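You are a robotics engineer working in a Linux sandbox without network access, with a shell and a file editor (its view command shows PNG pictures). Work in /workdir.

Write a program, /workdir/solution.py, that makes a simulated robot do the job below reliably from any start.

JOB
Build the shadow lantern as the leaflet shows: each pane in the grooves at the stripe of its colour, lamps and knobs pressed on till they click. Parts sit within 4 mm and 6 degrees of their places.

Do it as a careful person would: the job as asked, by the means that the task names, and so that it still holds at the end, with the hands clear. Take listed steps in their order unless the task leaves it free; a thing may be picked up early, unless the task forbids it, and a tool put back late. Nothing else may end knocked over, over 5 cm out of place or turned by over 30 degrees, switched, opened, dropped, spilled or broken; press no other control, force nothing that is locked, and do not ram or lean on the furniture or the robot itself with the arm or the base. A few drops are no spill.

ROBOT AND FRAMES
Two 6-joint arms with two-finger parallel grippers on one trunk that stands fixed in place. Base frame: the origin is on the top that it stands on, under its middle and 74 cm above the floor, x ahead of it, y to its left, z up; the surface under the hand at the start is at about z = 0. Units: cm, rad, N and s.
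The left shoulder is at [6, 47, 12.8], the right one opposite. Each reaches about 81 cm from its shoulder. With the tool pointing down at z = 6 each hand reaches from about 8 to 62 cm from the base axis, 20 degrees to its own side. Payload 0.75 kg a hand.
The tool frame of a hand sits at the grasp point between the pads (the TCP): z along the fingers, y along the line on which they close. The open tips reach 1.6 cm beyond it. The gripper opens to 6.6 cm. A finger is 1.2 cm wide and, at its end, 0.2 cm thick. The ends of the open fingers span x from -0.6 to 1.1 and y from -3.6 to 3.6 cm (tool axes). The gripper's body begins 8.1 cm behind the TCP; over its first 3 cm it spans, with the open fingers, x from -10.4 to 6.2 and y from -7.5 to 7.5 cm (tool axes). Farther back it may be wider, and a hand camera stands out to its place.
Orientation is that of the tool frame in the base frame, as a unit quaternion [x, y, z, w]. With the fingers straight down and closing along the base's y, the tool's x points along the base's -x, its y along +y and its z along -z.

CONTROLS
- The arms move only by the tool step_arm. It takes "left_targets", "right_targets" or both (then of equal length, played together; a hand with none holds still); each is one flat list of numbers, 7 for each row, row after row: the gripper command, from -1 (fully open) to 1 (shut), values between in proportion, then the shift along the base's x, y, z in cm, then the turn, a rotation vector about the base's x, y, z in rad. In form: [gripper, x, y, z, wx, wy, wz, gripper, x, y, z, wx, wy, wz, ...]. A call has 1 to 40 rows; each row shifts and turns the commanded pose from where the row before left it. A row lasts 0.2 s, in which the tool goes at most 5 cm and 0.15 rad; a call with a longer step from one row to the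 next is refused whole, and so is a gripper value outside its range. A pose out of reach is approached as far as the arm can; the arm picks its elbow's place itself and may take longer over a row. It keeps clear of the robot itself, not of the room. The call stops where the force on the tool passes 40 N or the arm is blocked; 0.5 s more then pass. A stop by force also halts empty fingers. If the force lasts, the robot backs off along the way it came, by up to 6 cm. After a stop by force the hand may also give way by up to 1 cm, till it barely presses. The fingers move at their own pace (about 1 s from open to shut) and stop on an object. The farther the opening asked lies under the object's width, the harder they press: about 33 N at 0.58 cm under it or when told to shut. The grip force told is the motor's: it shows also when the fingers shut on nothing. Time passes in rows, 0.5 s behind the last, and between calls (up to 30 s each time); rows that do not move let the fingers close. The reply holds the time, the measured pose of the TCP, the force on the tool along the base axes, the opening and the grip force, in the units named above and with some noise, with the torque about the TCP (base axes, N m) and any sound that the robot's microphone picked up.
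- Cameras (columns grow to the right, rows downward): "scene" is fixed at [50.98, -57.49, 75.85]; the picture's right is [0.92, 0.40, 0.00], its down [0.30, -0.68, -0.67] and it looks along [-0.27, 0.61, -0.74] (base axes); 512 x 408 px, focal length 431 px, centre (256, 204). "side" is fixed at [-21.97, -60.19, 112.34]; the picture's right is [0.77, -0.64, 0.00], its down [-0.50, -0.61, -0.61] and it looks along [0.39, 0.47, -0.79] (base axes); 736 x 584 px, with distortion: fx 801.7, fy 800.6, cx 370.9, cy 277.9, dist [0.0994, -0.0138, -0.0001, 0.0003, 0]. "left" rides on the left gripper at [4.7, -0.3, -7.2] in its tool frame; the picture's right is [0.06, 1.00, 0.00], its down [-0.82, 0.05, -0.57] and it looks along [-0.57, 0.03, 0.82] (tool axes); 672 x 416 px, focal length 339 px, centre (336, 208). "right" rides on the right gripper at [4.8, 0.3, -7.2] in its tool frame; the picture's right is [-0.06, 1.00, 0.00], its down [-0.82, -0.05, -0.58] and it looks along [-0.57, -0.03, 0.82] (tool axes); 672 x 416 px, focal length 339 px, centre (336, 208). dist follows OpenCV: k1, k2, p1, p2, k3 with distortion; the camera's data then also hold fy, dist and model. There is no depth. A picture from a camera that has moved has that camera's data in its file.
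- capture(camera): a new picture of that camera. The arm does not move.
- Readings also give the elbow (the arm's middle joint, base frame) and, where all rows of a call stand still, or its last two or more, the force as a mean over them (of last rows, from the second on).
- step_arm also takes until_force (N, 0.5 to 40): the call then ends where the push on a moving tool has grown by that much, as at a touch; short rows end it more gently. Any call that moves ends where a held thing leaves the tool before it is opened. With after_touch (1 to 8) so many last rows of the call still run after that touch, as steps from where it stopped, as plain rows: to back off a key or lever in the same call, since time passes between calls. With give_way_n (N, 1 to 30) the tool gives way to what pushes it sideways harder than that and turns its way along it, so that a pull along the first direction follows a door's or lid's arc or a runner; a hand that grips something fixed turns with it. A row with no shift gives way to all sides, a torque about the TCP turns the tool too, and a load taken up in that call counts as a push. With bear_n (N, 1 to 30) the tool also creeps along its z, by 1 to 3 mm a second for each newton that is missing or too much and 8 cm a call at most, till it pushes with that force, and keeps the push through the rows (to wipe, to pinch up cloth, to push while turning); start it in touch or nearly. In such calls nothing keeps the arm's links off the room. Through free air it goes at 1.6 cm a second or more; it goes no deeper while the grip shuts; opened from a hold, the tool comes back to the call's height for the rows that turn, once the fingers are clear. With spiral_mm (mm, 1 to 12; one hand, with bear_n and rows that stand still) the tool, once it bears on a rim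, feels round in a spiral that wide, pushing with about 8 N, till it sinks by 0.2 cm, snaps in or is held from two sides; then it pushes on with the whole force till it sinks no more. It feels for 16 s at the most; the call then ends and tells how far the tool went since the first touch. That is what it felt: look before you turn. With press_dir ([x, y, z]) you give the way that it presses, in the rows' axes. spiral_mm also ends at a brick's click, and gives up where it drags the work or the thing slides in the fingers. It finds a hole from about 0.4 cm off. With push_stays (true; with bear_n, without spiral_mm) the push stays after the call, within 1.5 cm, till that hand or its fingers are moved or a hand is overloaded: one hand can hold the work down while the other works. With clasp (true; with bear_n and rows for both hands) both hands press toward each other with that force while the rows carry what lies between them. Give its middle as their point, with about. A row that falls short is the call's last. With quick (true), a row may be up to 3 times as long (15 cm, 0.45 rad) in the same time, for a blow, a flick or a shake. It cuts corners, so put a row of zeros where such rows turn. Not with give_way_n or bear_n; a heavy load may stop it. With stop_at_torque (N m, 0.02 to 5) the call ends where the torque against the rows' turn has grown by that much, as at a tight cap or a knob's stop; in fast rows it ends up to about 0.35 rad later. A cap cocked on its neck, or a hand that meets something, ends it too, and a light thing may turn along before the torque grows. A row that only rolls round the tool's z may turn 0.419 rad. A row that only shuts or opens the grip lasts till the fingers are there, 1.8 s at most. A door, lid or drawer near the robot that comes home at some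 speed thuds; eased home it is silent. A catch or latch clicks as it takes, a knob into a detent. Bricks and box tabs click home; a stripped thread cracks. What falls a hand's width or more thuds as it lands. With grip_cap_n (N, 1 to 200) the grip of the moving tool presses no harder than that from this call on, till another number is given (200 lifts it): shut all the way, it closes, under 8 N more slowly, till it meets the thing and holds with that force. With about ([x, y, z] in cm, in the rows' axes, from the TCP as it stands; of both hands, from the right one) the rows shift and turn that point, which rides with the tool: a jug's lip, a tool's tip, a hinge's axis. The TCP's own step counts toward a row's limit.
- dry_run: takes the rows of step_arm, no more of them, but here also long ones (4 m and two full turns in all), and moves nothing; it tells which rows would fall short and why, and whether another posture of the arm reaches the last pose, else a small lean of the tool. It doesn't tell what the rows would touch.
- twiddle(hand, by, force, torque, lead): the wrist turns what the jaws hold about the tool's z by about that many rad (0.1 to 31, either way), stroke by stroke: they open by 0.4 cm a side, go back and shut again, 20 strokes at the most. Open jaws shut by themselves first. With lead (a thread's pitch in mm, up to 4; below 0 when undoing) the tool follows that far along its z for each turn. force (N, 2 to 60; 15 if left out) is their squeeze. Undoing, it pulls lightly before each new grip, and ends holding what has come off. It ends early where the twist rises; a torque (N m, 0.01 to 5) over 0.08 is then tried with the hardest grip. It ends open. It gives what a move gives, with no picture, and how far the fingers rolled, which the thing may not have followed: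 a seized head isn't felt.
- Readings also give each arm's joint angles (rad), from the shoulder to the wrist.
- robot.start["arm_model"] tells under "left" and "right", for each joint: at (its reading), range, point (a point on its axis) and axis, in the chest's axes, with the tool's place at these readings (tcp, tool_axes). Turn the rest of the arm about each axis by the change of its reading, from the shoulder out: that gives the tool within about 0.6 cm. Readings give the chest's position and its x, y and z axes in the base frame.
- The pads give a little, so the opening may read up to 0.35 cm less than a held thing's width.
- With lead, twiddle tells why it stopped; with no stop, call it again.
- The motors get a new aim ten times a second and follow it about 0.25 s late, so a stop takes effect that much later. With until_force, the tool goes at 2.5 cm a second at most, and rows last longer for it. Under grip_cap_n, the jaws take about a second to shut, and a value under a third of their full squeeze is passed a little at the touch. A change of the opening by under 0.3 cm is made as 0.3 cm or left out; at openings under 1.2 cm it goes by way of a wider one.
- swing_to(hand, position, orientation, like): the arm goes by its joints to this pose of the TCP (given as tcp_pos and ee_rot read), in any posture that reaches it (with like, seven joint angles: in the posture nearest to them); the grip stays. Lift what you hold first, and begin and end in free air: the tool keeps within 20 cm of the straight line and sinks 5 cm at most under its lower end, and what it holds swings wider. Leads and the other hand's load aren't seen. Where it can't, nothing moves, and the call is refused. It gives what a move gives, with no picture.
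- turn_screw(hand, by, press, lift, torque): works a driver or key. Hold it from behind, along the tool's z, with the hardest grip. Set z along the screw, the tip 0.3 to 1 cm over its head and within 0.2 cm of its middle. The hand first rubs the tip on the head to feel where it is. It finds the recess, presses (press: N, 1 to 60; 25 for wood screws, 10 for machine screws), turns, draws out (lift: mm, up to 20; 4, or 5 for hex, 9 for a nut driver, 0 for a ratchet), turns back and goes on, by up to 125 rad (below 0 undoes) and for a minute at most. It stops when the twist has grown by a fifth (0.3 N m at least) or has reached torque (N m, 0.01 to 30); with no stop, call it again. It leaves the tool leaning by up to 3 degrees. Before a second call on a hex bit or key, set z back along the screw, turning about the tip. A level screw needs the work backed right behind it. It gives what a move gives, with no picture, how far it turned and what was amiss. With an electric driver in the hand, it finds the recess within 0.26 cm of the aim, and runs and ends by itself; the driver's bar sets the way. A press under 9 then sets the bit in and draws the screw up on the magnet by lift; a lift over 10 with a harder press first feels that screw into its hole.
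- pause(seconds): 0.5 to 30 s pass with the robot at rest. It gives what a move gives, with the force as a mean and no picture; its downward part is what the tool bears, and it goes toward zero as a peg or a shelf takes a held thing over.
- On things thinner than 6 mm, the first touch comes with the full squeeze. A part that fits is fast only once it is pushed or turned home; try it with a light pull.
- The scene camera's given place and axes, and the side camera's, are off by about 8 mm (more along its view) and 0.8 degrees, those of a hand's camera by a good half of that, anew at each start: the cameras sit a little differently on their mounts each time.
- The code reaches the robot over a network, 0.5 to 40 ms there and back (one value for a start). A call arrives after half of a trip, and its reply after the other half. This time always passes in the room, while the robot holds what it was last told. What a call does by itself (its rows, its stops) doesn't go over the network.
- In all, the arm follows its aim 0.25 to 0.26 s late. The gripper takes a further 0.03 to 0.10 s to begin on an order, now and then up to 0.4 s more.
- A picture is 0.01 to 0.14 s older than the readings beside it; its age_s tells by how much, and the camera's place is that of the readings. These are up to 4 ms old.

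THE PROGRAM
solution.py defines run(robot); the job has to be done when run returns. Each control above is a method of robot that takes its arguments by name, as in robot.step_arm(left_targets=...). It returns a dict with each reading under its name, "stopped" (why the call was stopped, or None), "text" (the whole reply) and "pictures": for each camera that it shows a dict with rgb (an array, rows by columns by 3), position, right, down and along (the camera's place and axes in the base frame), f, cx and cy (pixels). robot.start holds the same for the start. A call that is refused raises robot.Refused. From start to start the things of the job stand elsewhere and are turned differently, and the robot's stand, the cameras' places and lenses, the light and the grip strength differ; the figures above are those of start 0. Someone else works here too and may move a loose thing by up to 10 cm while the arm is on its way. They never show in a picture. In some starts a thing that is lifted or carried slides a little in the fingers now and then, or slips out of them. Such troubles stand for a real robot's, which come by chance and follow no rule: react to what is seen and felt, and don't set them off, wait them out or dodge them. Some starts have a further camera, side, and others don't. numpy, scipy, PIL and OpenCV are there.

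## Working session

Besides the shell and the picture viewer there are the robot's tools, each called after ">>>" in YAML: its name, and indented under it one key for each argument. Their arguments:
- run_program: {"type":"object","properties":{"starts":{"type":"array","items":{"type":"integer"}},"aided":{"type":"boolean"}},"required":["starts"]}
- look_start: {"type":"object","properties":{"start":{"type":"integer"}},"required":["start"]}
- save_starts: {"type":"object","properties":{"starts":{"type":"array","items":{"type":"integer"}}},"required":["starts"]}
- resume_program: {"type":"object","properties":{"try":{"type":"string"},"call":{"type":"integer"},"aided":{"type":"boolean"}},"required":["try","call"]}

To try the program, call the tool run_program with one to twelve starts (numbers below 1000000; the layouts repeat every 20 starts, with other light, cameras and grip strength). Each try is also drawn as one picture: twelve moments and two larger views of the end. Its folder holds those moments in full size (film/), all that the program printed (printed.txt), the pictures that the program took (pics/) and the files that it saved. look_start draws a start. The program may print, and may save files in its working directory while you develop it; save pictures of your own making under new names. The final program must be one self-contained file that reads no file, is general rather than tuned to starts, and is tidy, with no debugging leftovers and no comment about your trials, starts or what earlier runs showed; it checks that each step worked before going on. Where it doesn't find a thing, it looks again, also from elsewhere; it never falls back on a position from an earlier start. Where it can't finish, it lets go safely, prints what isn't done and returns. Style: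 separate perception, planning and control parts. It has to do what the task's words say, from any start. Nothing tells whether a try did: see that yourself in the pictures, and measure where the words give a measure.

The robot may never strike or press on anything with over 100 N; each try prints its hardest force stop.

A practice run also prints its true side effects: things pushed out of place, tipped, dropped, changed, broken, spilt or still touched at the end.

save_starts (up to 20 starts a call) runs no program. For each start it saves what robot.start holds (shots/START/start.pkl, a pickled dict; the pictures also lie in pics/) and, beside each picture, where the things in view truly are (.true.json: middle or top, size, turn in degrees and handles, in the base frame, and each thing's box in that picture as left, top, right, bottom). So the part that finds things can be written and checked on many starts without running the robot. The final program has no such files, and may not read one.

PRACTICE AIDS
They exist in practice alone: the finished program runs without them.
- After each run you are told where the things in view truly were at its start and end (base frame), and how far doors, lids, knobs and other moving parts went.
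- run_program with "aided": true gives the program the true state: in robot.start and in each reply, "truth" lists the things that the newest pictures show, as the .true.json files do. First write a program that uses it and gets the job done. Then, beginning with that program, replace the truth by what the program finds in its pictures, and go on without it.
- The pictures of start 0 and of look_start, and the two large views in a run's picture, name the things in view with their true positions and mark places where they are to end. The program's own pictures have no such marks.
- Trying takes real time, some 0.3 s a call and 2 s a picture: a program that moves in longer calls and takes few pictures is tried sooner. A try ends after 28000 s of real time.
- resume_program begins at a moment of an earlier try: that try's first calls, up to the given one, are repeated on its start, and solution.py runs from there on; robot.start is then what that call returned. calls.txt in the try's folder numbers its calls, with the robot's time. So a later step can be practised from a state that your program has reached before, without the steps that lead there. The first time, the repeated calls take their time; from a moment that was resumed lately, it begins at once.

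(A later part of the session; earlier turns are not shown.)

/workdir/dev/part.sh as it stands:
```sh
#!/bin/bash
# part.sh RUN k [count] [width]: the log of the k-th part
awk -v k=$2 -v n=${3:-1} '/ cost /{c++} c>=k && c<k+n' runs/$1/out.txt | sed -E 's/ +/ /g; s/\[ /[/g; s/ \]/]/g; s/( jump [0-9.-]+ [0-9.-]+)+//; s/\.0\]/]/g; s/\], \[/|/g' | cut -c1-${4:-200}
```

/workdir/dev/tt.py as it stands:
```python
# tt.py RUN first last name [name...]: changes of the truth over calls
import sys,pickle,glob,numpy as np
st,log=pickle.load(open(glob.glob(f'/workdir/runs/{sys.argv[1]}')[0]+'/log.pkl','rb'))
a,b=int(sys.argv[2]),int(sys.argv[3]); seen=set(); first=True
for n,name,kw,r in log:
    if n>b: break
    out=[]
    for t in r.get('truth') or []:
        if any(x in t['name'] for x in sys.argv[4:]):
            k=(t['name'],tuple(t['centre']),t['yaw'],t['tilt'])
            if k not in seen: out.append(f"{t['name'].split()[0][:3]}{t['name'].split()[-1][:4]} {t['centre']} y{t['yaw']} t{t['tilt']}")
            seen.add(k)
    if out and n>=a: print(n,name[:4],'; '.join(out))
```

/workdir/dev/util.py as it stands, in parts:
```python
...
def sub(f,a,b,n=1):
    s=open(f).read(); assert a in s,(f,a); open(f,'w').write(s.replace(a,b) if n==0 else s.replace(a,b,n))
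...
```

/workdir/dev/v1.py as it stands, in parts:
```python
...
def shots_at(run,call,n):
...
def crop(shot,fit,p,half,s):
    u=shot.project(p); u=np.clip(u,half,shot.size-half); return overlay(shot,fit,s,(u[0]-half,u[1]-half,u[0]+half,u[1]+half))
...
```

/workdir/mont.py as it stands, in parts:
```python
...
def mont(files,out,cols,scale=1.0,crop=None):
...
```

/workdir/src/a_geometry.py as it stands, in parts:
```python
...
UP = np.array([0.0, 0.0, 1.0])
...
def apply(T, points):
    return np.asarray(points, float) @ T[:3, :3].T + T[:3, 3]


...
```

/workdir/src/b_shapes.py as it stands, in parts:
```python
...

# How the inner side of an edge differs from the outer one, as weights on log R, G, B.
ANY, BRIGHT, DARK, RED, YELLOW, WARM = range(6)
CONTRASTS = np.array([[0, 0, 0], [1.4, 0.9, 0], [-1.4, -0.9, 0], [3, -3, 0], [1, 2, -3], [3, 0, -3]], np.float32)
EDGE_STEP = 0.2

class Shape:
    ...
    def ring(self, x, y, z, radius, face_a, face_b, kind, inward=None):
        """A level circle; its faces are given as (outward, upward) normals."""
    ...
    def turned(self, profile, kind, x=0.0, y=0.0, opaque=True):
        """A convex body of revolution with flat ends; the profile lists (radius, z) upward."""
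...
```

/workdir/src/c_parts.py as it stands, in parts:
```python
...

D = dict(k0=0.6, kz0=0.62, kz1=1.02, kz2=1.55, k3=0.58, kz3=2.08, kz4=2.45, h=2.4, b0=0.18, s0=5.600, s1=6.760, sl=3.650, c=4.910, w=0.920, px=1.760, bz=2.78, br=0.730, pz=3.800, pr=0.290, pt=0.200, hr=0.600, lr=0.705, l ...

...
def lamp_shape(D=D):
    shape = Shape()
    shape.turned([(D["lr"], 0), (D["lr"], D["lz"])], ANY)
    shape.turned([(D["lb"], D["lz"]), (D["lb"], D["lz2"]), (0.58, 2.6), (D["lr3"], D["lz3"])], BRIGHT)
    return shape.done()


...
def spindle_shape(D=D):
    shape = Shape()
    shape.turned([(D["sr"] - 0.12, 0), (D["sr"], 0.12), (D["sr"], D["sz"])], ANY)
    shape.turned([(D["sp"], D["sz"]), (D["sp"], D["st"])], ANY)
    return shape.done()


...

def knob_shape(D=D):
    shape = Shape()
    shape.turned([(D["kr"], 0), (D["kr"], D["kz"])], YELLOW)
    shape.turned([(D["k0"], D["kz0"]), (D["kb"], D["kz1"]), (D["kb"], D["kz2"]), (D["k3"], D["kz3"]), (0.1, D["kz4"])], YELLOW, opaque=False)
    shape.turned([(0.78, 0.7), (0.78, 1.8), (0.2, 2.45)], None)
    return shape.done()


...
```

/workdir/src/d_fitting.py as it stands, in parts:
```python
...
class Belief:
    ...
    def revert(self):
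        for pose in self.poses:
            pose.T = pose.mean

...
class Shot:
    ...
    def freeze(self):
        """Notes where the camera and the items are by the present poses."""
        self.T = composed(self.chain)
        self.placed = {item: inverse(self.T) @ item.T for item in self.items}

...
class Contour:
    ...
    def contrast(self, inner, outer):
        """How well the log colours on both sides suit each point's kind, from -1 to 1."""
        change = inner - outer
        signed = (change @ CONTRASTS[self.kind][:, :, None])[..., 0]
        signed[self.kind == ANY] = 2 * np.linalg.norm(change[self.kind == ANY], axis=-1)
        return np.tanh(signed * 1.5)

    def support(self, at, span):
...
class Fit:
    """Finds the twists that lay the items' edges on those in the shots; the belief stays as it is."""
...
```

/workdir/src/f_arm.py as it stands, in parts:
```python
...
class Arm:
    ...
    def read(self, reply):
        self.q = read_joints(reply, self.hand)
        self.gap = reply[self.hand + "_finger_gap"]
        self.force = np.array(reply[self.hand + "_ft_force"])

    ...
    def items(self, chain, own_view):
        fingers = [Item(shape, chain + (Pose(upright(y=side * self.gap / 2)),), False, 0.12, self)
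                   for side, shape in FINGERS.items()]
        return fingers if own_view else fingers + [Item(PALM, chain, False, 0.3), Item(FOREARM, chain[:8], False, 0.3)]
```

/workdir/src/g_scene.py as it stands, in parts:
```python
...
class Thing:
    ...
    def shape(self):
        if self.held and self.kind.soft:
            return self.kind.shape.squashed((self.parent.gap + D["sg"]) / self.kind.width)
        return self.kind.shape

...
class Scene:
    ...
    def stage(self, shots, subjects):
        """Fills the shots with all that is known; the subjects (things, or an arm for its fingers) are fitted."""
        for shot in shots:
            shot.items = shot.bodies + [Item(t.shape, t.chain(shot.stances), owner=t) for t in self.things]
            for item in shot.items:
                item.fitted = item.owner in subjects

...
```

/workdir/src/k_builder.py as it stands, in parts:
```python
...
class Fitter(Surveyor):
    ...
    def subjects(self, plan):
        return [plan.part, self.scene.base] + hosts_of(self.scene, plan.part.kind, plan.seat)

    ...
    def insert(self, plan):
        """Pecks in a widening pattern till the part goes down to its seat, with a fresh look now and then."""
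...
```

```bash
cd /workdir && cat dev/v1.py; python3 dev/tt.py 029_start303 130 200 spindle drum | tr '\n' ';' | sed 's/step //g; s/picdrum/D/g; s/bamspin/S/g' | cut -c1-2500; ls runs/029_start303/*.pkl | tr '\n' ' '; dev/part.sh 029_start303 3 1 170 | tail -n 8
```

```text
from util import *; load_all(globals())
# v1.py RUN CALL [n] : overlay of the state dumped at CALL on the last n pictures before it
def shots_at(run,call,n):
    r=Replay(run); job,plan=load_state(f'runs/{run}/s{call}.pkl',r); sc=job.scene; first=int(re.search(r'call (\d+)',open(f'runs/{run}/out.txt').read()).group(1))
    off=0 if r.log[0][1]!='x' and len(r.log)>=call and os.path.exists(f'runs/{run}/pics/000_left.png') else None
    caps=[i for i in sorted(r.file) if i<call][-n:]; shots=[]
    for i in caps:
        j=i
        while r.log[j][1]=='capture': j-=1
        for a in sc.arms.values(): a.read(r.log[j][3])
        r.k=i; cam=r.log[i][2]['camera']; shots.append(sc.photograph(sc.arms[cam]))
    return job,plan,shots
def crop(shot,fit,p,half,s):
    u=shot.project(p); u=np.clip(u,half,shot.size-half); return overlay(shot,fit,s,(u[0]-half,u[1]-half,u[0]+half,u[1]+half))
if __name__=='__main__':
    job,plan,shots=shots_at(sys.argv[1],int(sys.argv[2]),int(sys.argv[3])); sc=job.scene
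    sc.stage(shots,job.subjects(plan)); fit=Fit(sc.belief,shots,(2,)); sc.belief.revert()
    for s in shots: s.freeze()
    half=int(sys.argv[4]) if len(sys.argv)>4 else 160
    mont([crop(s,fit,plan.part.middle,half,320/half) for s in shots],'v/a.png',2)
130 S [36.2, -1.1, 9.9] y-49.0 t0;132 S [36.2, -1.0, 9.5] y-49.0 t0;133 S [36.1, -1.0, 9.2] y-49.0 t0;134 S [36.1, -0.9, 8.9] y-49.0 t0;135 S [36.1, -0.9, 8.8] y-49.0 t0;136 S [36.1, -0.9, 8.7] y-49.0 t0;137 S [36.1, -1.0, 9.0] y-49.0 t0;139 S [36.1, -1.0, 9.8] y-49.0 t0;142 S [36.2, -1.0, 9.4] y-49.0 t0;143 S [36.1, -1.0, 9.1] y-49.0 t0;144 S [36.0, -0.9, 8.7] y-48.0 t0;145 S [36.0, -0.9, 8.2] y-48.0 t0;146 S [36.0, -0.9, 8.0] y-48.0 t0;147 S [36.0, -0.9, 7.6] y-48.0 t1;148 S [36.0, -0.9, 7.1] y-48.0 t1;149 S [36.0, -0.9, 7.1] y-47.0 t0;151 S [36.0, -0.8, 7.1] y-47.0 t0;161 D [32.8, -31.3, 3.9] y-90.0 t0;162 D [32.9, -31.4, 6.1] y-90.0 t0;164 D [36.6, -0.4, 17.4] y-71.0 t0;166 D [35.9, -1.3, 11.8] y-70.0 t0;170 S [36.1, -0.8, 7.0] y-47.0 t0; D [36.0, -1.1, 10.8] y-70.0 t0;171 D [36.1, -1.0, 10.9] y-70.0 t1;172 D [36.3, -0.8, 10.8] y-69.0 t3;173 S [36.1, -0.8, 7.1] y-47.0 t0; D [36.2, -0.9, 11.0] y-69.0 t3;174 S [36.1, -0.8, 7.0] y-47.0 t1; D [36.2, -0.8, 10.8] y-69.0 t3;175 D [36.1, -0.9, 11.0] y-69.0 t3;176 D [36.2, -0.9, 10.8] y-69.0 t3;177 D [36.1, -1.0, 11.6] y-69.0 t2;180 D [36.2, -1.1, 10.8] y-69.0 t0;181 D [36.1, -0.9, 10.8] y-69.0 t0;182 D [36.1, -0.9, 10.7] y-69.0 t0;183 D [36.1, -0.9, 10.8] y-69.0 t1;184 D [36.1, -1.0, 10.8] y-69.0 t1;185 D [36.1, -0.9, 10.8] y-69.0 t2;187 S [36.1, -0.7, 7.0] y-47.0 t1; D [36.2, -1.0, 10.8] y-69.0 t1;188 D [36.2, -1.1, 11.6] y-69.0 t1;191 D [36.0, -0.9, 10.9] y-69.0 t0;192 D [36.0, -0.9, 10.4] y-69.0 t0;193 D [36.0, -0.9, 10.3] y-69.0 t0;194 D [36.0, -1.0, 10.8] y-69.0 t0;195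 D [36.0, -1.2, 10.9] y-69.0 t0;196 D [36.2, -1.0, 10.8] y-69.0 t2;200 D [36.2, -1.0, 11.8] y-69.0 t2;
runs/029_start303/log.pkl runs/029_start303/s110.pkl runs/029_start303/s131.pkl runs/029_start303/s154.pkl runs/029_start303/s169.pkl runs/029_start303/s45.pkl runs/029_start303/s78.pkl runs/029_start303/s95.pkl  peck 2 [0. -0.4] hover [0.7 0.6 2.] hover [0.3 -0.5 -0.4]
 sink 0.22 [-0.6 0.6 -1.5 3. -1.3 4.8] F [-0.8 0.2 2.2]
 sink 0.45 [-1.1 0.1 -6.3 -0.6 2.9 -1.6] F [-2.6 -1.4 0.2]
 sink 1.01 [-1. 0.2 -8.2 -0.2 0.7 4.9] F [1.7 3.3 1.7]
 sink 1.31 [-1.2 0.1 -12.1 1.2 2.5 3.5] F [-0.4 1.3 1.5]
 sink 1.94 [-1. 0. -17.6 -0.5 3. 3.3] F [-0.5 1.4 5.7]
 confirm [0.91 213.] [-0.035 -0.03 -0.049 0.001 -0.004 0.]
 == done call 154 clock 340.8 true [([36.0, -0.8, 7.1|0.6, 13.5], -47.0, 0)] mine [36.046 -0.363 6.89] base [([36.0, -0.8, 1.9], 0.0)] [36.036 -0.298 -0.142] drag [3. 16.
```

```bash
cd /workdir && export OMP_NUM_THREADS=1 OPENBLAS_NUM_THREADS=1; cat > dev/v2.py <<'E'
from v1 import *
# v2.py RUN CALL n half  z : crops around a point on the part's axis, with and without overlay
job,plan,shots=shots_at(sys.argv[1],int(sys.argv[2]),int(sys.argv[3])); sc=job.scene
sc.stage(shots,job.subjects(plan)); fit=Fit(sc.belief,shots,(2,)); sc.belief.revert()
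for s in shots: s.freeze()
half=int(sys.argv[4]); p=apply(plan.part.T,float(sys.argv[5])*UP)
ims=[crop(s,fit,p,half,200/half) for s in shots]
for a in sys.argv[6:]:
    run,call=a.split(':'); job,plan,shots=shots_at(run,int(call),int(sys.argv[3])); sc=job.scene
    sc.stage(shots,job.subjects(plan)); fit=Fit(sc.belief,shots,(2,)); sc.belief.revert()
    for s in shots: s.freeze()
    ims+=[crop(s,fit,apply(plan.part.T,float(sys.argv[5])*UP),half,200/half) for s in shots]
mont(ims,'v/a.png',3)
E
python3 dev/v2.py 029_start303 169 3 50 7 && cp v/a.png v/b.png && python3 dev/v2.py 029_start303 154 2 40 12 && python3 -c "
import cv2,numpy as np
a,b=cv2.imread('v/b.png'),cv2.imread('v/a.png'); w=max(a.shape[1],b.shape[1]); cv2.imwrite('v/a.png',np.vstack([np.pad(x,((0,0),(0,w-x.shape[1]),(0,0))) for x in (a,b)]))"
```

```text
(no output)
```

View /workdir/v/a.png

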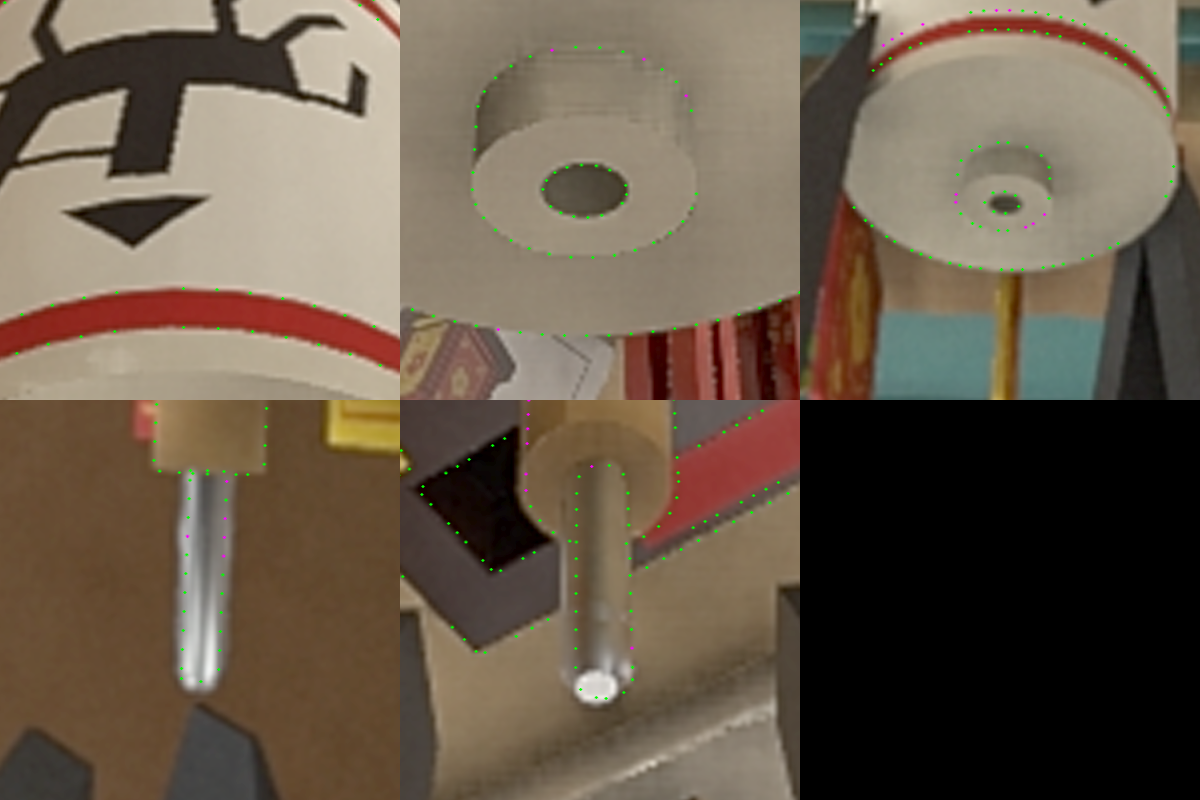

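```bash
cd /workdir && export OMP_NUM_THREADS=1 OPENBLAS_NUM_THREADS=1; cat dev/m4.py; grep -h -E "cost|== " runs/029_start315/out.txt | awk '/cost/{printf "\n%s ",$1} /==/{printf "%s:%s ",$2,$4}' | tr '\n' ';'; echo;  grep -h -E "cost|== " runs/029_start321/out.txt | awk '/cost/{printf "\n%s ",$1} /==/{printf "%s:%s ",$2,$4}' | tr '\n' ';'; echo; grep -h -E "cost|== " runs/029_start300/out.txt | awk '/cost/{printf "\n%s ",$1} /==/{printf "%s:%s ",$2,$4}' | tr '\n' ';'
```

```text
from v1 import *
# m4.py KINDVAR shapefn par,par,.. run run ... : refit dimensions on all dumped states of that kind
kind=globals()[sys.argv[1]]; make=lambda Q: eval(sys.argv[2],globals(),dict(Q=Q)); names=sys.argv[3].split(','); samples=[]
import v1
for run in sys.argv[4:]:
    cur=None; looks=0
    for l in open(f'runs/{run}/out.txt'):
        if ' cost ' in l: cur=l.startswith(kind.name); looks=0
        looks+=l.startswith('  look')
        m=re.search(r'== (over|done) call (\d+)',l)
        if m and cur:
            job,plan,shots=shots_at(run,int(m.group(2)),looks if m.group(1)=='over' else 2); sc=job.scene
            sc.belief.loosen(plan.part.pose,[.4,.4,.4,.03,.03,.03] if m.group(1)=='over' else [.2,.2,.2,.01,.01,.03]); samples.append([job,plan,shots,None])
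def fits(Q,reaches):
    v1.D.update(Q); kind.shape=make(Q); out=[]
    for s in samples:
        job,plan,shots,tw=s; sc=job.scene; sc.stage(shots,[plan.part,sc.base]); out.append(Fit(sc.belief,shots,reaches,tw))
    return out
def cost(F):
    return sum(f.strain+sum((c.quality*(1-np.exp(-c.misses()**2/1.5))+(1-c.quality)).mean()*N.setdefault((k,id(c.shot),id(c.item.owner)),len(c))*2 for c in f.contours) for k,f in enumerate(F))
N={}; Q=dict(D)
for s,f in zip(samples,fits(Q,(6,4,3,2))): s[3]=f.twists
best=cost(fits(Q,(3,2))); print(len(samples),'samples',best)
for step in (.08,.04,.02):
    for n in names:
        for sg in (1,-1):
            moved=False
            while True:
                R=dict(Q); R[n]+=sg*step; F=fits(R,(3,2)); c=cost(F)
                if c>=best: break
                best,Q,moved=c,R,True
                for s,f in zip(samples,F): s[3]=f.twists
            if moved: break
    print(step,round(best),{n:round(Q[n],3) for n in names},flush=True)
F=fits(Q,(3,2)); ims=[]
for (job,plan,shots,_),f in zip(samples,F):
    job.scene.belief.accept(f); print(np.round(f.share(plan.part),2),twist_between(rigid(None,PINCH) if isinstance(plan.part.parent,Arm) else plan.seat,plan.part.pose.T))
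    for s in shots:
        s.freeze(); p=plan.part.middle; half=np.clip(s.focal*np.ptp(kind.shape.corners,axis=0).max()*.62/np.linalg.norm(p-s.T[:3,3]),25,200); ims.append(cv2.resize(crop(s,f,p,half,220/half),(440,440)))
mont(ims[:6],'v/a.png',3)
;lamp over:48 done:63 ;lamp over:82 done:101 ;spindle over:119 done:133 ;drum over:148 done:169 ;vane over:184 done:196 ;post over:217 done:234 ;post over:251 done:266 ;post over:281 done:295 ;post over:310 done:324 ;yellow over:340 done:366 ;red over:387 done:413 ;red over:432 done:455 ;yellow over:474 done:496 ;top over:514 done:532 ;knob over:550 done:567 ;knob over:582 done:597 ;knob over:612 done:627 ;knob over:642 done:658 
;lamp over:45 done:63 ;lamp over:82 done:98 ;spindle over:116 done:138 ;drum over:153 done:173 ;vane over:188 done:202 ;post over:223 done:249 ;post over:264 done:276 ;post over:291 done:303 ;post over:319 done:332 ;red over:351 done:372 ;yellow over:393 done:425 ;yellow over:446 done:468 ;red over:483 done:504 ;top ;top over:545 done:559 ;knob over:574 done:590 ;knob over:606 done:623 ;knob over:638 done:654 ;knob over:669 done:686 
;lamp over:45 done:62 ;lamp over:77 done:91 ;spindle over:108 done:123 ;drum over:141 done:153 ;vane over:174 done:191 ;post over:208 done:220 ;post over:241 done:255 ;post over:273 done:311 ;post over:326 done:341 ;red over:363 done:385 ;yellow over:405 done:426 ;yellow over:447 done:468 ;red over:485 done:507 ;top over:528 done:544 ;knob over:559 done:573 ;knob over:588 done:604 ;knob over:621 done:635 ;knob over:650 done:664 
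```

```bash
cd /workdir && export OMP_NUM_THREADS=1 OPENBLAS_NUM_THREADS=1; python3 - <<'E'
import sys; sys.path.insert(0,'dev')
from util import sub
sub('src/c_parts.py','''shape.turned([(D["sp"], D["sz"]), (D["sp"], D["st"])], ANY)''','''shape.turned([(D["sp"], D["sz"]), (D["sp"], D["st0"]), (D["sp1"], D["st"])], ANY)''')
sub('src/c_parts.py','sp=0.200, st=12.800','sp=0.25, st0=12.6, sp1=0.15, st=12.85')
E
R="029_start300 029_start303 029_start315 029_start321"; time python3 dev/m4.py SPINDLE "spindle_shape(Q)" sr,sz,sp,st0,sp1,st $R; cp v/a.png v/b.png;  python3 dev/v2.py 029_start300 573 2 30 1.2 029_start315:582 029_start321:606 029_start321:669 029_start300:621 029_start315:627
```

```text
8 samples 30284.71113203795
0.08 30278 {'sr': 0.6, 'sz': 10.68, 'sp': 0.25, 'st0': 12.6, 'sp1': 0.15, 'st': 12.85}
0.04 30224 {'sr': 0.6, 'sz': 10.6, 'sp': 0.25, 'st0': 12.6, 'sp1': 0.15, 'st': 12.85}
0.02 30220 {'sr': 0.6, 'sz': 10.58, 'sp': 0.25, 'st0': 12.6, 'sp1': 0.15, 'st': 12.83}
[   0.32 2226.  ] [-0.023  0.01  -0.072 -0.001 -0.001 -0.   ]
[  0.92 143.  ] [ 0.027  0.024 -0.007 -0.005 -0.004  0.   ]
[   0.36 2749.  ] [-0.167 -0.013 -0.041  0.006 -0.001 -0.002]
[  0.93 214.  ] [-0.05  -0.022 -0.013  0.003 -0.003  0.   ]
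[   0.35 2461.  ] [-0.113 -0.005 -0.135  0.002 -0.017  0.   ]
[  0.98 146.  ] [-0.026  0.021  0.011  0.     0.006  0.   ]
[   0.36 2516.  ] [-0.131  0.003 -0.053 -0.001 -0.006 -0.   ]
[  0.99 165.  ] [-0.02   0.003 -0.013  0.002  0.006 -0.   ]
real	1m49.057s
user	1m47.294s
sys	0m1.843s
```

View /workdir/v/a.png

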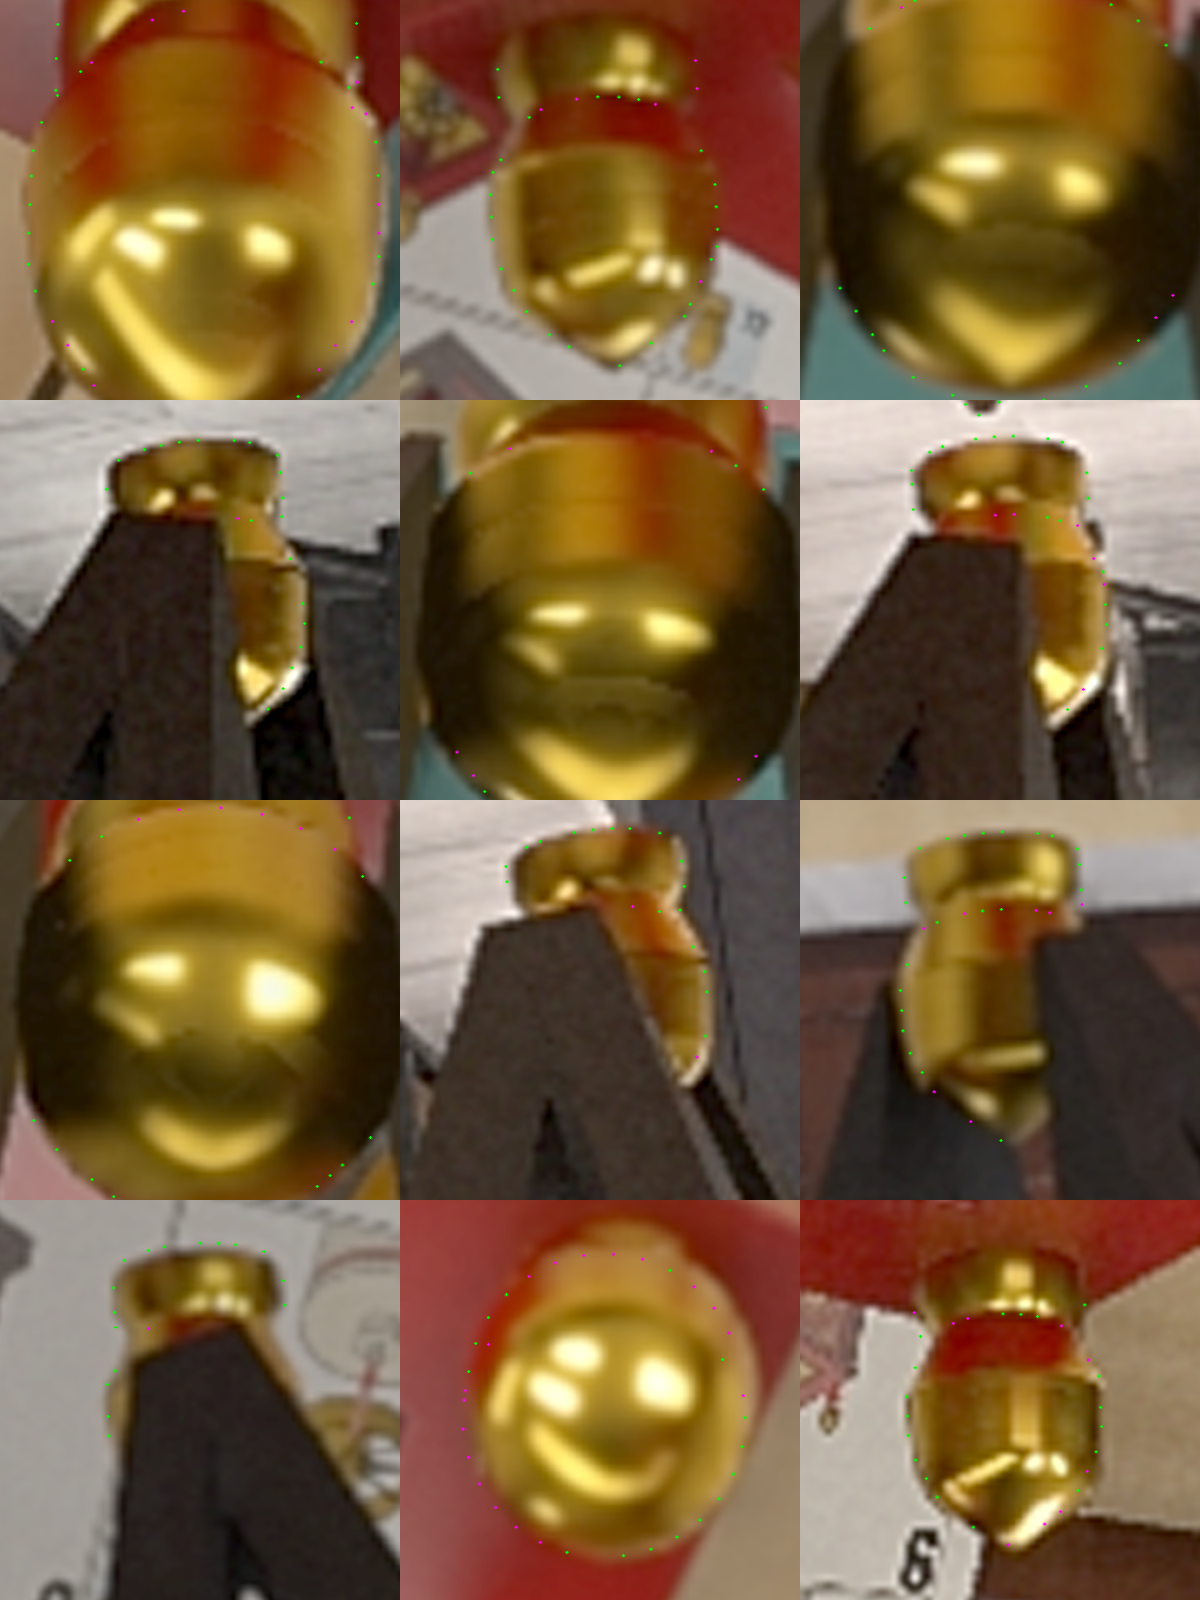

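```bash
cd /workdir && export OMP_NUM_THREADS=1 OPENBLAS_NUM_THREADS=1; sed -i "s/looks+=l.startswith('  look')/looks+=' look ' in l/" dev/m4.py; sed -i 's/^def knob_shape(D=D):/def knob_shape(D=D, YELLOW=YELLOW):/' src/c_parts.py
R="029_start300 029_start303 029_start315 029_start321"; (python3 dev/m4.py SPINDLE "spindle_shape(Q)" sr,sz,sp,st0,sp1,st $R > v/s.txt; python3 dev/m4.py LAMP "lamp_shape(Q)" lr,lz,lb,lz2,lr3,lz3 $R > v/l.txt; cp v/a.png v/l.png ) & timeout 560 python3 dev/m4.py KNOB "knob_shape(Q,ANY)" kr,kz,k0,kz0,kb,kz1,kz2,k3,kz3,kz4 029_start300 029_start315 029_start321 > v/k.txt; wait; cat v/s.txt v/l.txt v/k.txt
```

```text
8 samples 2968.463992099246
0.08 2949 {'sr': 0.6, 'sz': 10.52, 'sp': 0.25, 'st0': 12.68, 'sp1': 0.15, 'st': 12.85}
0.04 2893 {'sr': 0.6, 'sz': 10.56, 'sp': 0.25, 'st0': 12.68, 'sp1': 0.15, 'st': 12.85}
0.02 2893 {'sr': 0.6, 'sz': 10.56, 'sp': 0.25, 'st0': 12.68, 'sp1': 0.15, 'st': 12.85}
[  0.97 319.  ] [-0.067 -0.004 -0.01  -0.001  0.001 -0.   ]
[  0.95 145.  ] [ 0.023  0.023 -0.006 -0.004 -0.003  0.   ]
[  0.94 521.  ] [-0.117 -0.008 -0.151  0.006 -0.004 -0.002]
[  0.91 218.  ] [-0.045 -0.02  -0.009  0.004 -0.003  0.   ]
[  0.92 326.  ] [-0.153 -0.002 -0.071  0.003 -0.014  0.   ]
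[  0.96 145.  ] [ 0.02   0.019  0.029  0.    -0.    -0.   ]
[  0.96 339.  ] [-0.137 -0.004 -0.014 -0.003 -0.004 -0.   ]
[  0.98 168.  ] [-0.009  0.003  0.005  0.002  0.005 -0.   ]
16 samples 7242.3725540881605
0.08 7092 {'lr': 0.705, 'lz': 1.24, 'lb': 0.68, 'lz2': 2.51, 'lr3': 0.43, 'lz3': 2.76}
0.04 7092 {'lr': 0.705, 'lz': 1.24, 'lb': 0.68, 'lz2': 2.51, 'lr3': 0.43, 'lz3': 2.76}
0.02 7022 {'lr': 0.725, 'lz': 1.24, 'lb': 0.7, 'lz2': 2.47, 'lr3': 0.43, 'lz3': 2.76}
[ 0.78 72.  ] [-0.115 -0.029 -0.143 -0.025  0.029  0.005]
[ 0.87 89.  ] [-0.019 -0.005  0.045  0.     0.003 -0.   ]
[ 0.94 75.  ] [ 0.072 -0.026 -0.057 -0.011  0.048  0.002]
[ 0.95 83.  ] [ 0.014  0.011 -0.001  0.001  0.001 -0.   ]
[ 0.84 79.  ] [-0.151 -0.015  0.015 -0.01   0.043  0.002]
[ 0.83 86.  ] [ 0.01  -0.017  0.002  0.001  0.002 -0.   ]
[  0.86 102.  ] [-0.156 -0.028 -0.07  -0.022  0.04   0.004]
[ 0.9 84. ] [ 0.005 -0.003  0.008  0.001  0.003 -0.   ]
[  0.8 102. ] [-0.319  0.015  0.023 -0.001  0.038  0.   ]
[ 0.9 80. ] [-0.005 -0.015  0.006 -0.    -0.    -0.   ]
[  0.63 132.  ] [-0.033  0.067 -0.05   0.037  0.031 -0.007]
[ 0.88 73.  ] [ 0.066 -0.012 -0.026  0.    -0.     0.   ]
[ 0.84 79.  ] [-0.064 -0.     0.09  -0.005  0.039  0.001]
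[ 0.96 79.  ] [ 0.001 -0.003 -0.005  0.001  0.004 -0.   ]
[  0.78 119.  ] [-0.031 -0.008  0.036 -0.007  0.046  0.001]
[ 0.91 78.  ] [ 0.05   0.012 -0.042 -0.     0.001 -0.   ]
24 samples 1226.189009755696
0.08 1134 {'kr': 0.755, 'kz': 0.37, 'k0': 0.68, 'kz0': 0.62, 'kb': 0.85, 'kz1': 0.94, 'kz2': 1.71, 'k3': 0.58, 'kz3': 2.08, 'kz4': 2.37}
0.04 1043 {'kr': 0.755, 'kz': 0.41, 'k0': 0.68, 'kz0': 0.58, 'kb': 0.85, 'kz1': 1.02, 'kz2': 1.71, 'k3': 0.58, 'kz3': 2.08, 'kz4': 2.37}
0.02 984 {'kr': 0.735, 'kz': 0.41, 'k0': 0.66, 'kz0': 0.58, 'kb': 0.85, 'kz1': 1.02, 'kz2': 1.71, 'k3': 0.58, 'kz3': 2.08, 'kz4': 2.39}
[ 0.87 92.  ] [ 0.131  0.006  0.113  0.001 -0.013 -0.001]
[ 0.95 74.  ] [ 0.032  0.014  0.001 -0.003  0.    -0.   ]
[ 0.96 84.  ] [-0.006  0.028  0.202  0.01   0.015 -0.004]
[ 0.77 66.  ] [-0.022 -0.023  0.064 -0.002  0.     0.   ]
[  0.93 116.  ] [ 0.009  0.027  0.234  0.01   0.021 -0.003]
[ 0.86 66.  ] [-0.021 -0.045 -0.005 -0.002 -0.002 -0.   ]
[ 0.97 79.  ] [-0.205  0.024  0.087  0.013  0.018 -0.   ]
[ 0.91 65.  ] [-0.082 -0.003  0.032  0.002 -0.003  0.   ]
[  0.94 111.  ] [-0.056  0.006  0.006  0.001 -0.001 -0.   ]
[ 0.91 67.  ] [ 0.019  0.008 -0.032  0.004 -0.001 -0.   ]
[ 0.98 86.  ] [-0.019  0.004  0.067  0.002  0.007 -0.   ]
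[ 0.89 66.  ] [-0.002 -0.001 -0.012 -0.003 -0.002  0.   ]
[ 0.92 78.  ] [-0.13   0.017  0.041 -0.013  0.015 -0.   ]
[ 0.83 63.  ] [-0.065  0.078 -0.018  0.     0.004 -0.   ]
[ 0.91 64.  ] [-0.114  0.032 -0.161  0.037  0.027 -0.   ]
[ 0.9 60. ] [-0.032 -0.034 -0.001 -0.002 -0.     0.   ]
[ 0.92 80.  ] [-0.264  0.021  0.144  0.012 -0.007 -0.005]
[ 0.91 64.  ] [ 0.025  0.024  0.001  0.002 -0.002  0.   ]
[ 0.95 85.  ] [-0.075  0.005  0.212 -0.002  0.003  0.001]
[ 0.92 63.  ] [-0.007  0.018  0.028 -0.003  0.    -0.   ]
[ 0.94 70.  ] [-0.046  0.028  0.089 -0.003  0.019 -0.   ]
[ 0.93 59.  ] [-0.005  0.014  0.008 -0.001  0.     0.   ]
[ 0.9 68. ] [-0.176 -0.003 -0.026  0.007  0.012  0.   ]
[ 0.95 63.  ] [-0.128 -0.041  0.029  0.001 -0.003 -0.   ]
```

View /workdir/v/l.png

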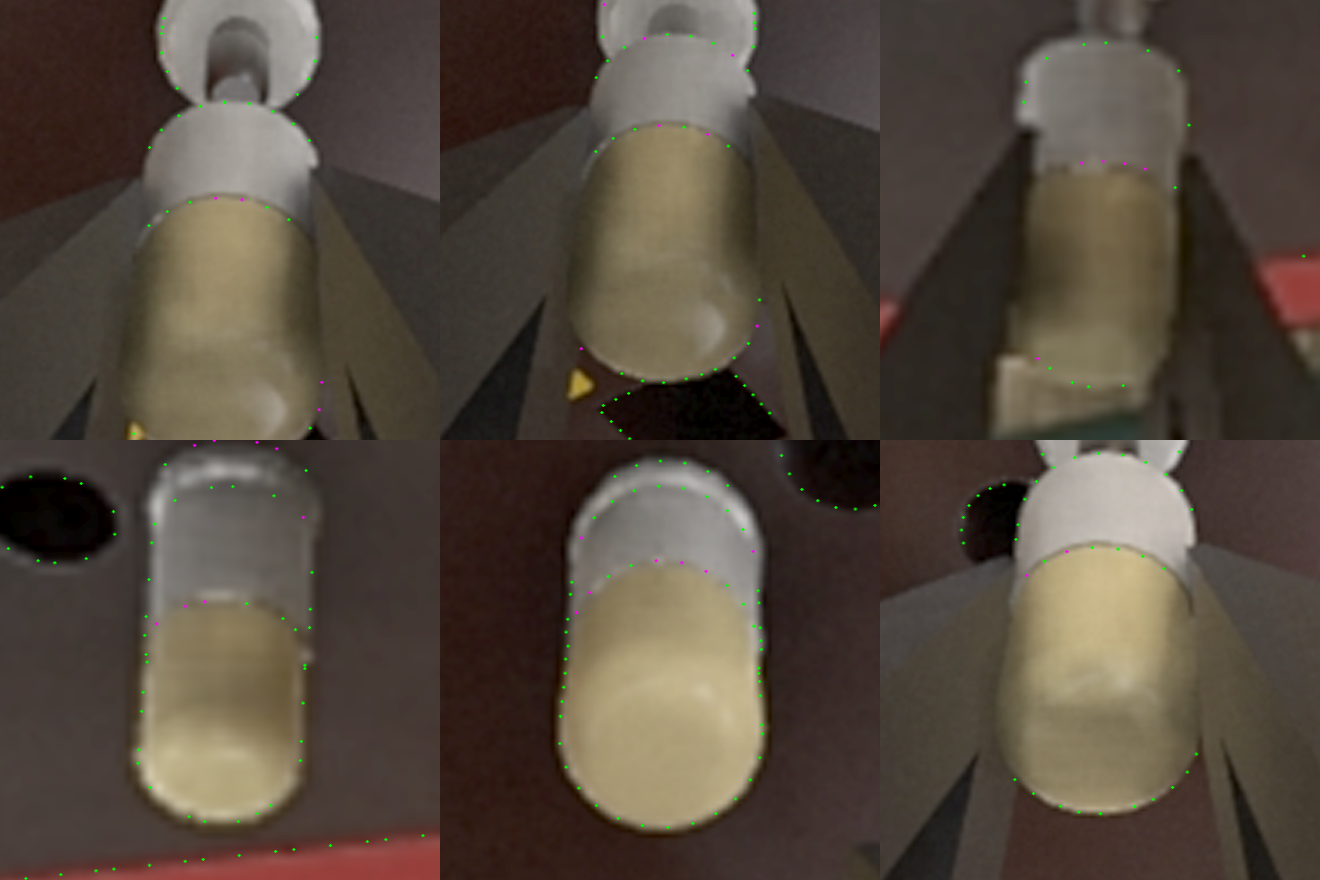

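```bash
cd /workdir && export OMP_NUM_THREADS=1 OPENBLAS_NUM_THREADS=1; python3 - <<'E'
import sys; sys.path.insert(0,'dev')
from util import sub
f='src/c_parts.py'
sub(f,'def knob_shape(D=D, YELLOW=YELLOW):','def knob_shape(D=D):')
sub(f,'''(D["kr"], D["kz"])], YELLOW)''','''(D["kr"], D["kz"])], GOLD)''')
sub(f,'''(0.1, D["kz4"])], YELLOW, opaque=False)''','''(0.1, D["kz4"])], GOLD, opaque=False)''')
sub(f,'k0=0.6, kz0=0.62, kz1=1.02, kz2=1.55, k3=0.58, kz3=2.08, kz4=2.45','k0=0.66, kz0=0.58, kz1=1.02, kz2=1.7, k3=0.58, kz3=2.08, kz4=2.42')
sub(f,'kr=0.755, kz=0.450','kr=0.74, kz=0.41')
sub(f,'st0=12.6,','st0=12.68,'); sub(f,'sz=10.600','sz=10.56')
sub(f,'''    shape.turned([(D["lr"], 0), (D["lr"], D["lz"])], ANY)
    shape.turned([(D["lb"], D["lz"]), (D["lb"], D["lz2"]), (0.58, 2.6), (D["lr3"], D["lz3"])], BRIGHT)
''','''    shape.turned([(D["lr"], 0), (D["lb"], D["lz2"]), (D["lr3"], D["lz3"])], BRIGHT)
    shape.ring(0, 0, D["lz"], D["lr"], (1, 0), (1, 0), YELLOW, UP)
''')
sub(f,'lr=0.705, lz=1.240, lb=0.680, lz2=2.350, lr3=0.350, lz3=2.760','lr=0.725, lz=1.24, lb=0.69, lz2=2.47, lr3=0.45, lz3=2.76')
f='src/b_shapes.py'
sub(f,'''# How the inner side of an edge differs from the outer one, as weights on log R, G, B.
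ANY, BRIGHT, DARK, RED, YELLOW, WARM = range(6)
CONTRASTS = np.array([[0, 0, 0], [1.4, 0.9, 0], [-1.4, -0.9, 0], [3, -3, 0], [1, 2, -3], [3, 0, -3]], np.float32)
''','''# How the inner side of an edge differs from the outer one: weights on log R, G, B, and on any change at all.
ANY, BRIGHT, DARK, RED, YELLOW, WARM, GOLD = range(7)
CONTRASTS = np.array([[0, 0, 0, 2], [1.4, 0.9, 0, 0], [-1.4, -0.9, 0, 0], [3, -3, 0, 0], [1, 2, -3, 0],
                      [3, 0, -3, 0], [1, 2, -3, 0.7]], np.float32)
''')
sub('src/d_fitting.py','''        change = inner - outer
        signed = (change @ CONTRASTS[self.kind][:, :, None])[..., 0]
        signed[self.kind == ANY] = 2 * np.linalg.norm(change[self.kind == ANY], axis=-1)
        return np.tanh(signed * 1.5)
''','''        change, weights = inner - outer, CONTRASTS[self.kind]
        signed, loose = (change @ weights[:, :3, None])[..., 0], weights[:, 3] > 0
        signed[loose] = np.maximum(signed[loose], weights[loose, 3:] * np.linalg.norm(change[loose], axis=-1))
        return np.tanh(signed * 1.5)
''')
E
cat > dev/ent.py <<'E'
import re,glob,sys,numpy as np
np.set_printoptions(precision=1,suppress=True,linewidth=200)
S={}
for d in sorted(sum((glob.glob(f'/workdir/runs/{a}*') for a in sys.argv[1:]),[])):
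    try: T=open(d+'/out.txt').read()
    except OSError: continue
    for blk in re.split(r'\n(?=[a-z ]+ tilt \d+ cost)',T)[1:]:
        k=blk[:3].replace('yel','red'); P=blk.split('   peck')[1:]
        for i,p in enumerate(P):
            s=re.findall(r'sink ([\d.]+) \[([^\]]*)\] F \[([^\]]*)\]',p)
            if not s: continue
            z=[float(x[1].split()[2]) for x in s]; xy=[float(v) for v in s[0][1].split()[:2]]
            ok=i==len(P)-1 and '== done' in p
            S.setdefault(k,[[],[],[]])[ok].append(z[-1]); 
for k,(a,b,_) in S.items(): print(k,'missed',len(a),np.percentile(a,[0,25,50,75,100]) if a else '','in',len(b),np.percentile(b,[0,25,50,75,100]))
E
python3 dev/ent.py 029 027_start306 027_start309 026; R="029_start300 029_start303 029_start315 029_start321"; python3 dev/m4.py LAMP "lamp_shape(Q)" lr,lz,lb,lz2,lr3,lz3 $R | awk 'NR<5 || NR%2==1'; dev/part.sh 029_start321 14 2 170 | head -14; python3 dev/tt.py 029_start321 505 530 frame
```

```text
pos missed 21 [-5.8 -0.6 -0.2  0.8  2.7] in 36 [-18.  -17.4 -17.1 -16.9 -15.2]
red missed 4 [-107.   -26.4    0.7    1.3    2.8] in 25 [-110.2 -109.3 -108.6 -108.2 -105.7]
top missed 5 [-15.1 -14.9 -14.8 -14.6  -3.3] in 8 [-20.3 -20.1 -19.9 -19.8 -19.2]
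kno missed 10 [-10.5 -10.3  -9.8  -9.8  -1.8] in 32 [-12.5 -11.6 -11.2 -11.  -10.5]
lam missed 7 [-0.3 -0.3  0.8  1.6  2.1] in 12 [-9.1 -8.5 -7.8 -6.8 -6.7]
spi missed 5 [-2.6 -0.7  0.3  0.6  0.9] in 6 [-17.6 -17.2 -17.1 -17.  -15.4]
dru missed 19 [-2.8  0.5  1.6  2.2  2.7] in 5 [-21.4 -21.1 -20.9 -20.8 -19.3]
van missed 2 [-0.6 -0.4 -0.1  0.1  0.3] in 5 [-15.8 -15.  -14.9 -14.8 -14.6]
16 samples 7078.995600544318
0.08 6806 {'lr': 0.725, 'lz': 1.32, 'lb': 0.69, 'lz2': 2.55, 'lr3': 0.53, 'lz3': 2.76}
0.04 6797 {'lr': 0.725, 'lz': 1.32, 'lb': 0.69, 'lz2': 2.55, 'lr3': 0.57, 'lz3': 2.76}
0.02 6793 {'lr': 0.725, 'lz': 1.34, 'lb': 0.69, 'lz2': 2.55, 'lr3': 0.57, 'lz3': 2.76}
[ 0.88 71.  ] [-0.078 -0.006 -0.07  -0.005 -0.016  0.001]
[ 0.96 77.  ] [ 0.146 -0.011 -0.055  0.002 -0.013 -0.   ]
[ 0.8 79. ] [-0.1   -0.01   0.063 -0.005 -0.012  0.001]
[  0.89 104.  ] [-0.101 -0.021 -0.034 -0.014 -0.012  0.003]
[  0.81 102.  ] [-0.25   0.009  0.037 -0.005 -0.018  0.001]
[  0.74 125.  ] [ 0.023  0.007 -0.05  -0.006 -0.016  0.001]
[ 0.92 76.  ] [-0.006 -0.001  0.121 -0.003 -0.014  0.   ]
[  0.79 118.  ] [ 0.033 -0.005  0.056 -0.003 -0.009  0.001]
top frame left tilt 5 cost 1.8 [0. 0. 13.47]
 spot left top frame [[0.98, 244]] [23.866 13.255 1.621]
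 grasp error [0.075 -0.021 -0.046 -0. 0.001 0.004] gap 2.07 error [0.082 -0.008 -0.066 0.002 -0.001 0.]
 text ['stopped in row 6 (left hand): the held thing left the tool; the commanded pose is now the measured one']
Setback: the left arm was stopped (stopped in row 6 (left hand): the held thing left the tool; the commanded pose is now the measured one).
!! the left arm was stopped (stopped in row 6 (left hand): the held thing left the tool; the commanded pose is now the measured one) call 513
 spot right base [[1.0, 158|1.0, 48|0.43, 15|0.94, 147|0.87, 48|1.0, 4|1.0, 23|0.89, 90|0.0, 0|0.0, 0|0.72, 80|0.93, 45|0.88, 45|0.92, 125]] [19.085 -4.602 1.913]
 spot left top frame [[0.79, 266]] [23.787 12.978 0.823]
top frame left tilt 5 cost 3.4 [0. 0. 13.47]
 spot left top frame [[0.38, 234]] [23.787 12.978 0.823]
 spot left top frame [[0.8, 241]] [23.961 13.132 1.112]
 grasp error [0.056 -0.02 -0.128 0.003 0.001 0.002] gap 2.09 error [0.032 -0.008 -0.13 0.002 -0. 0.001]
 spot right base [[0.99, 114|0.96, 28|0.75, 16|0.95, 86|0.35, 6|1.0, 4|1.0, 4|0.83, 42|0.0, 0|0.0, 0|0.73, 95|0.84, 25|0.55, 31|0.94, 120]] [19.267 -4.6 1.886]
 look left [[0.95, 155|0.0, 0|0.0, 0|0.0, 0|0.0, 0|0.85, 13]] doubt 0.073 grip [-0.019 0.006 0.462 0. -0.013 -0.002] off [2.2 -4.7 13.1 -39.6 -2.4 -2.]
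513 step lanfram [24.5, 12.9, 1.6] y-90.0 t0
```

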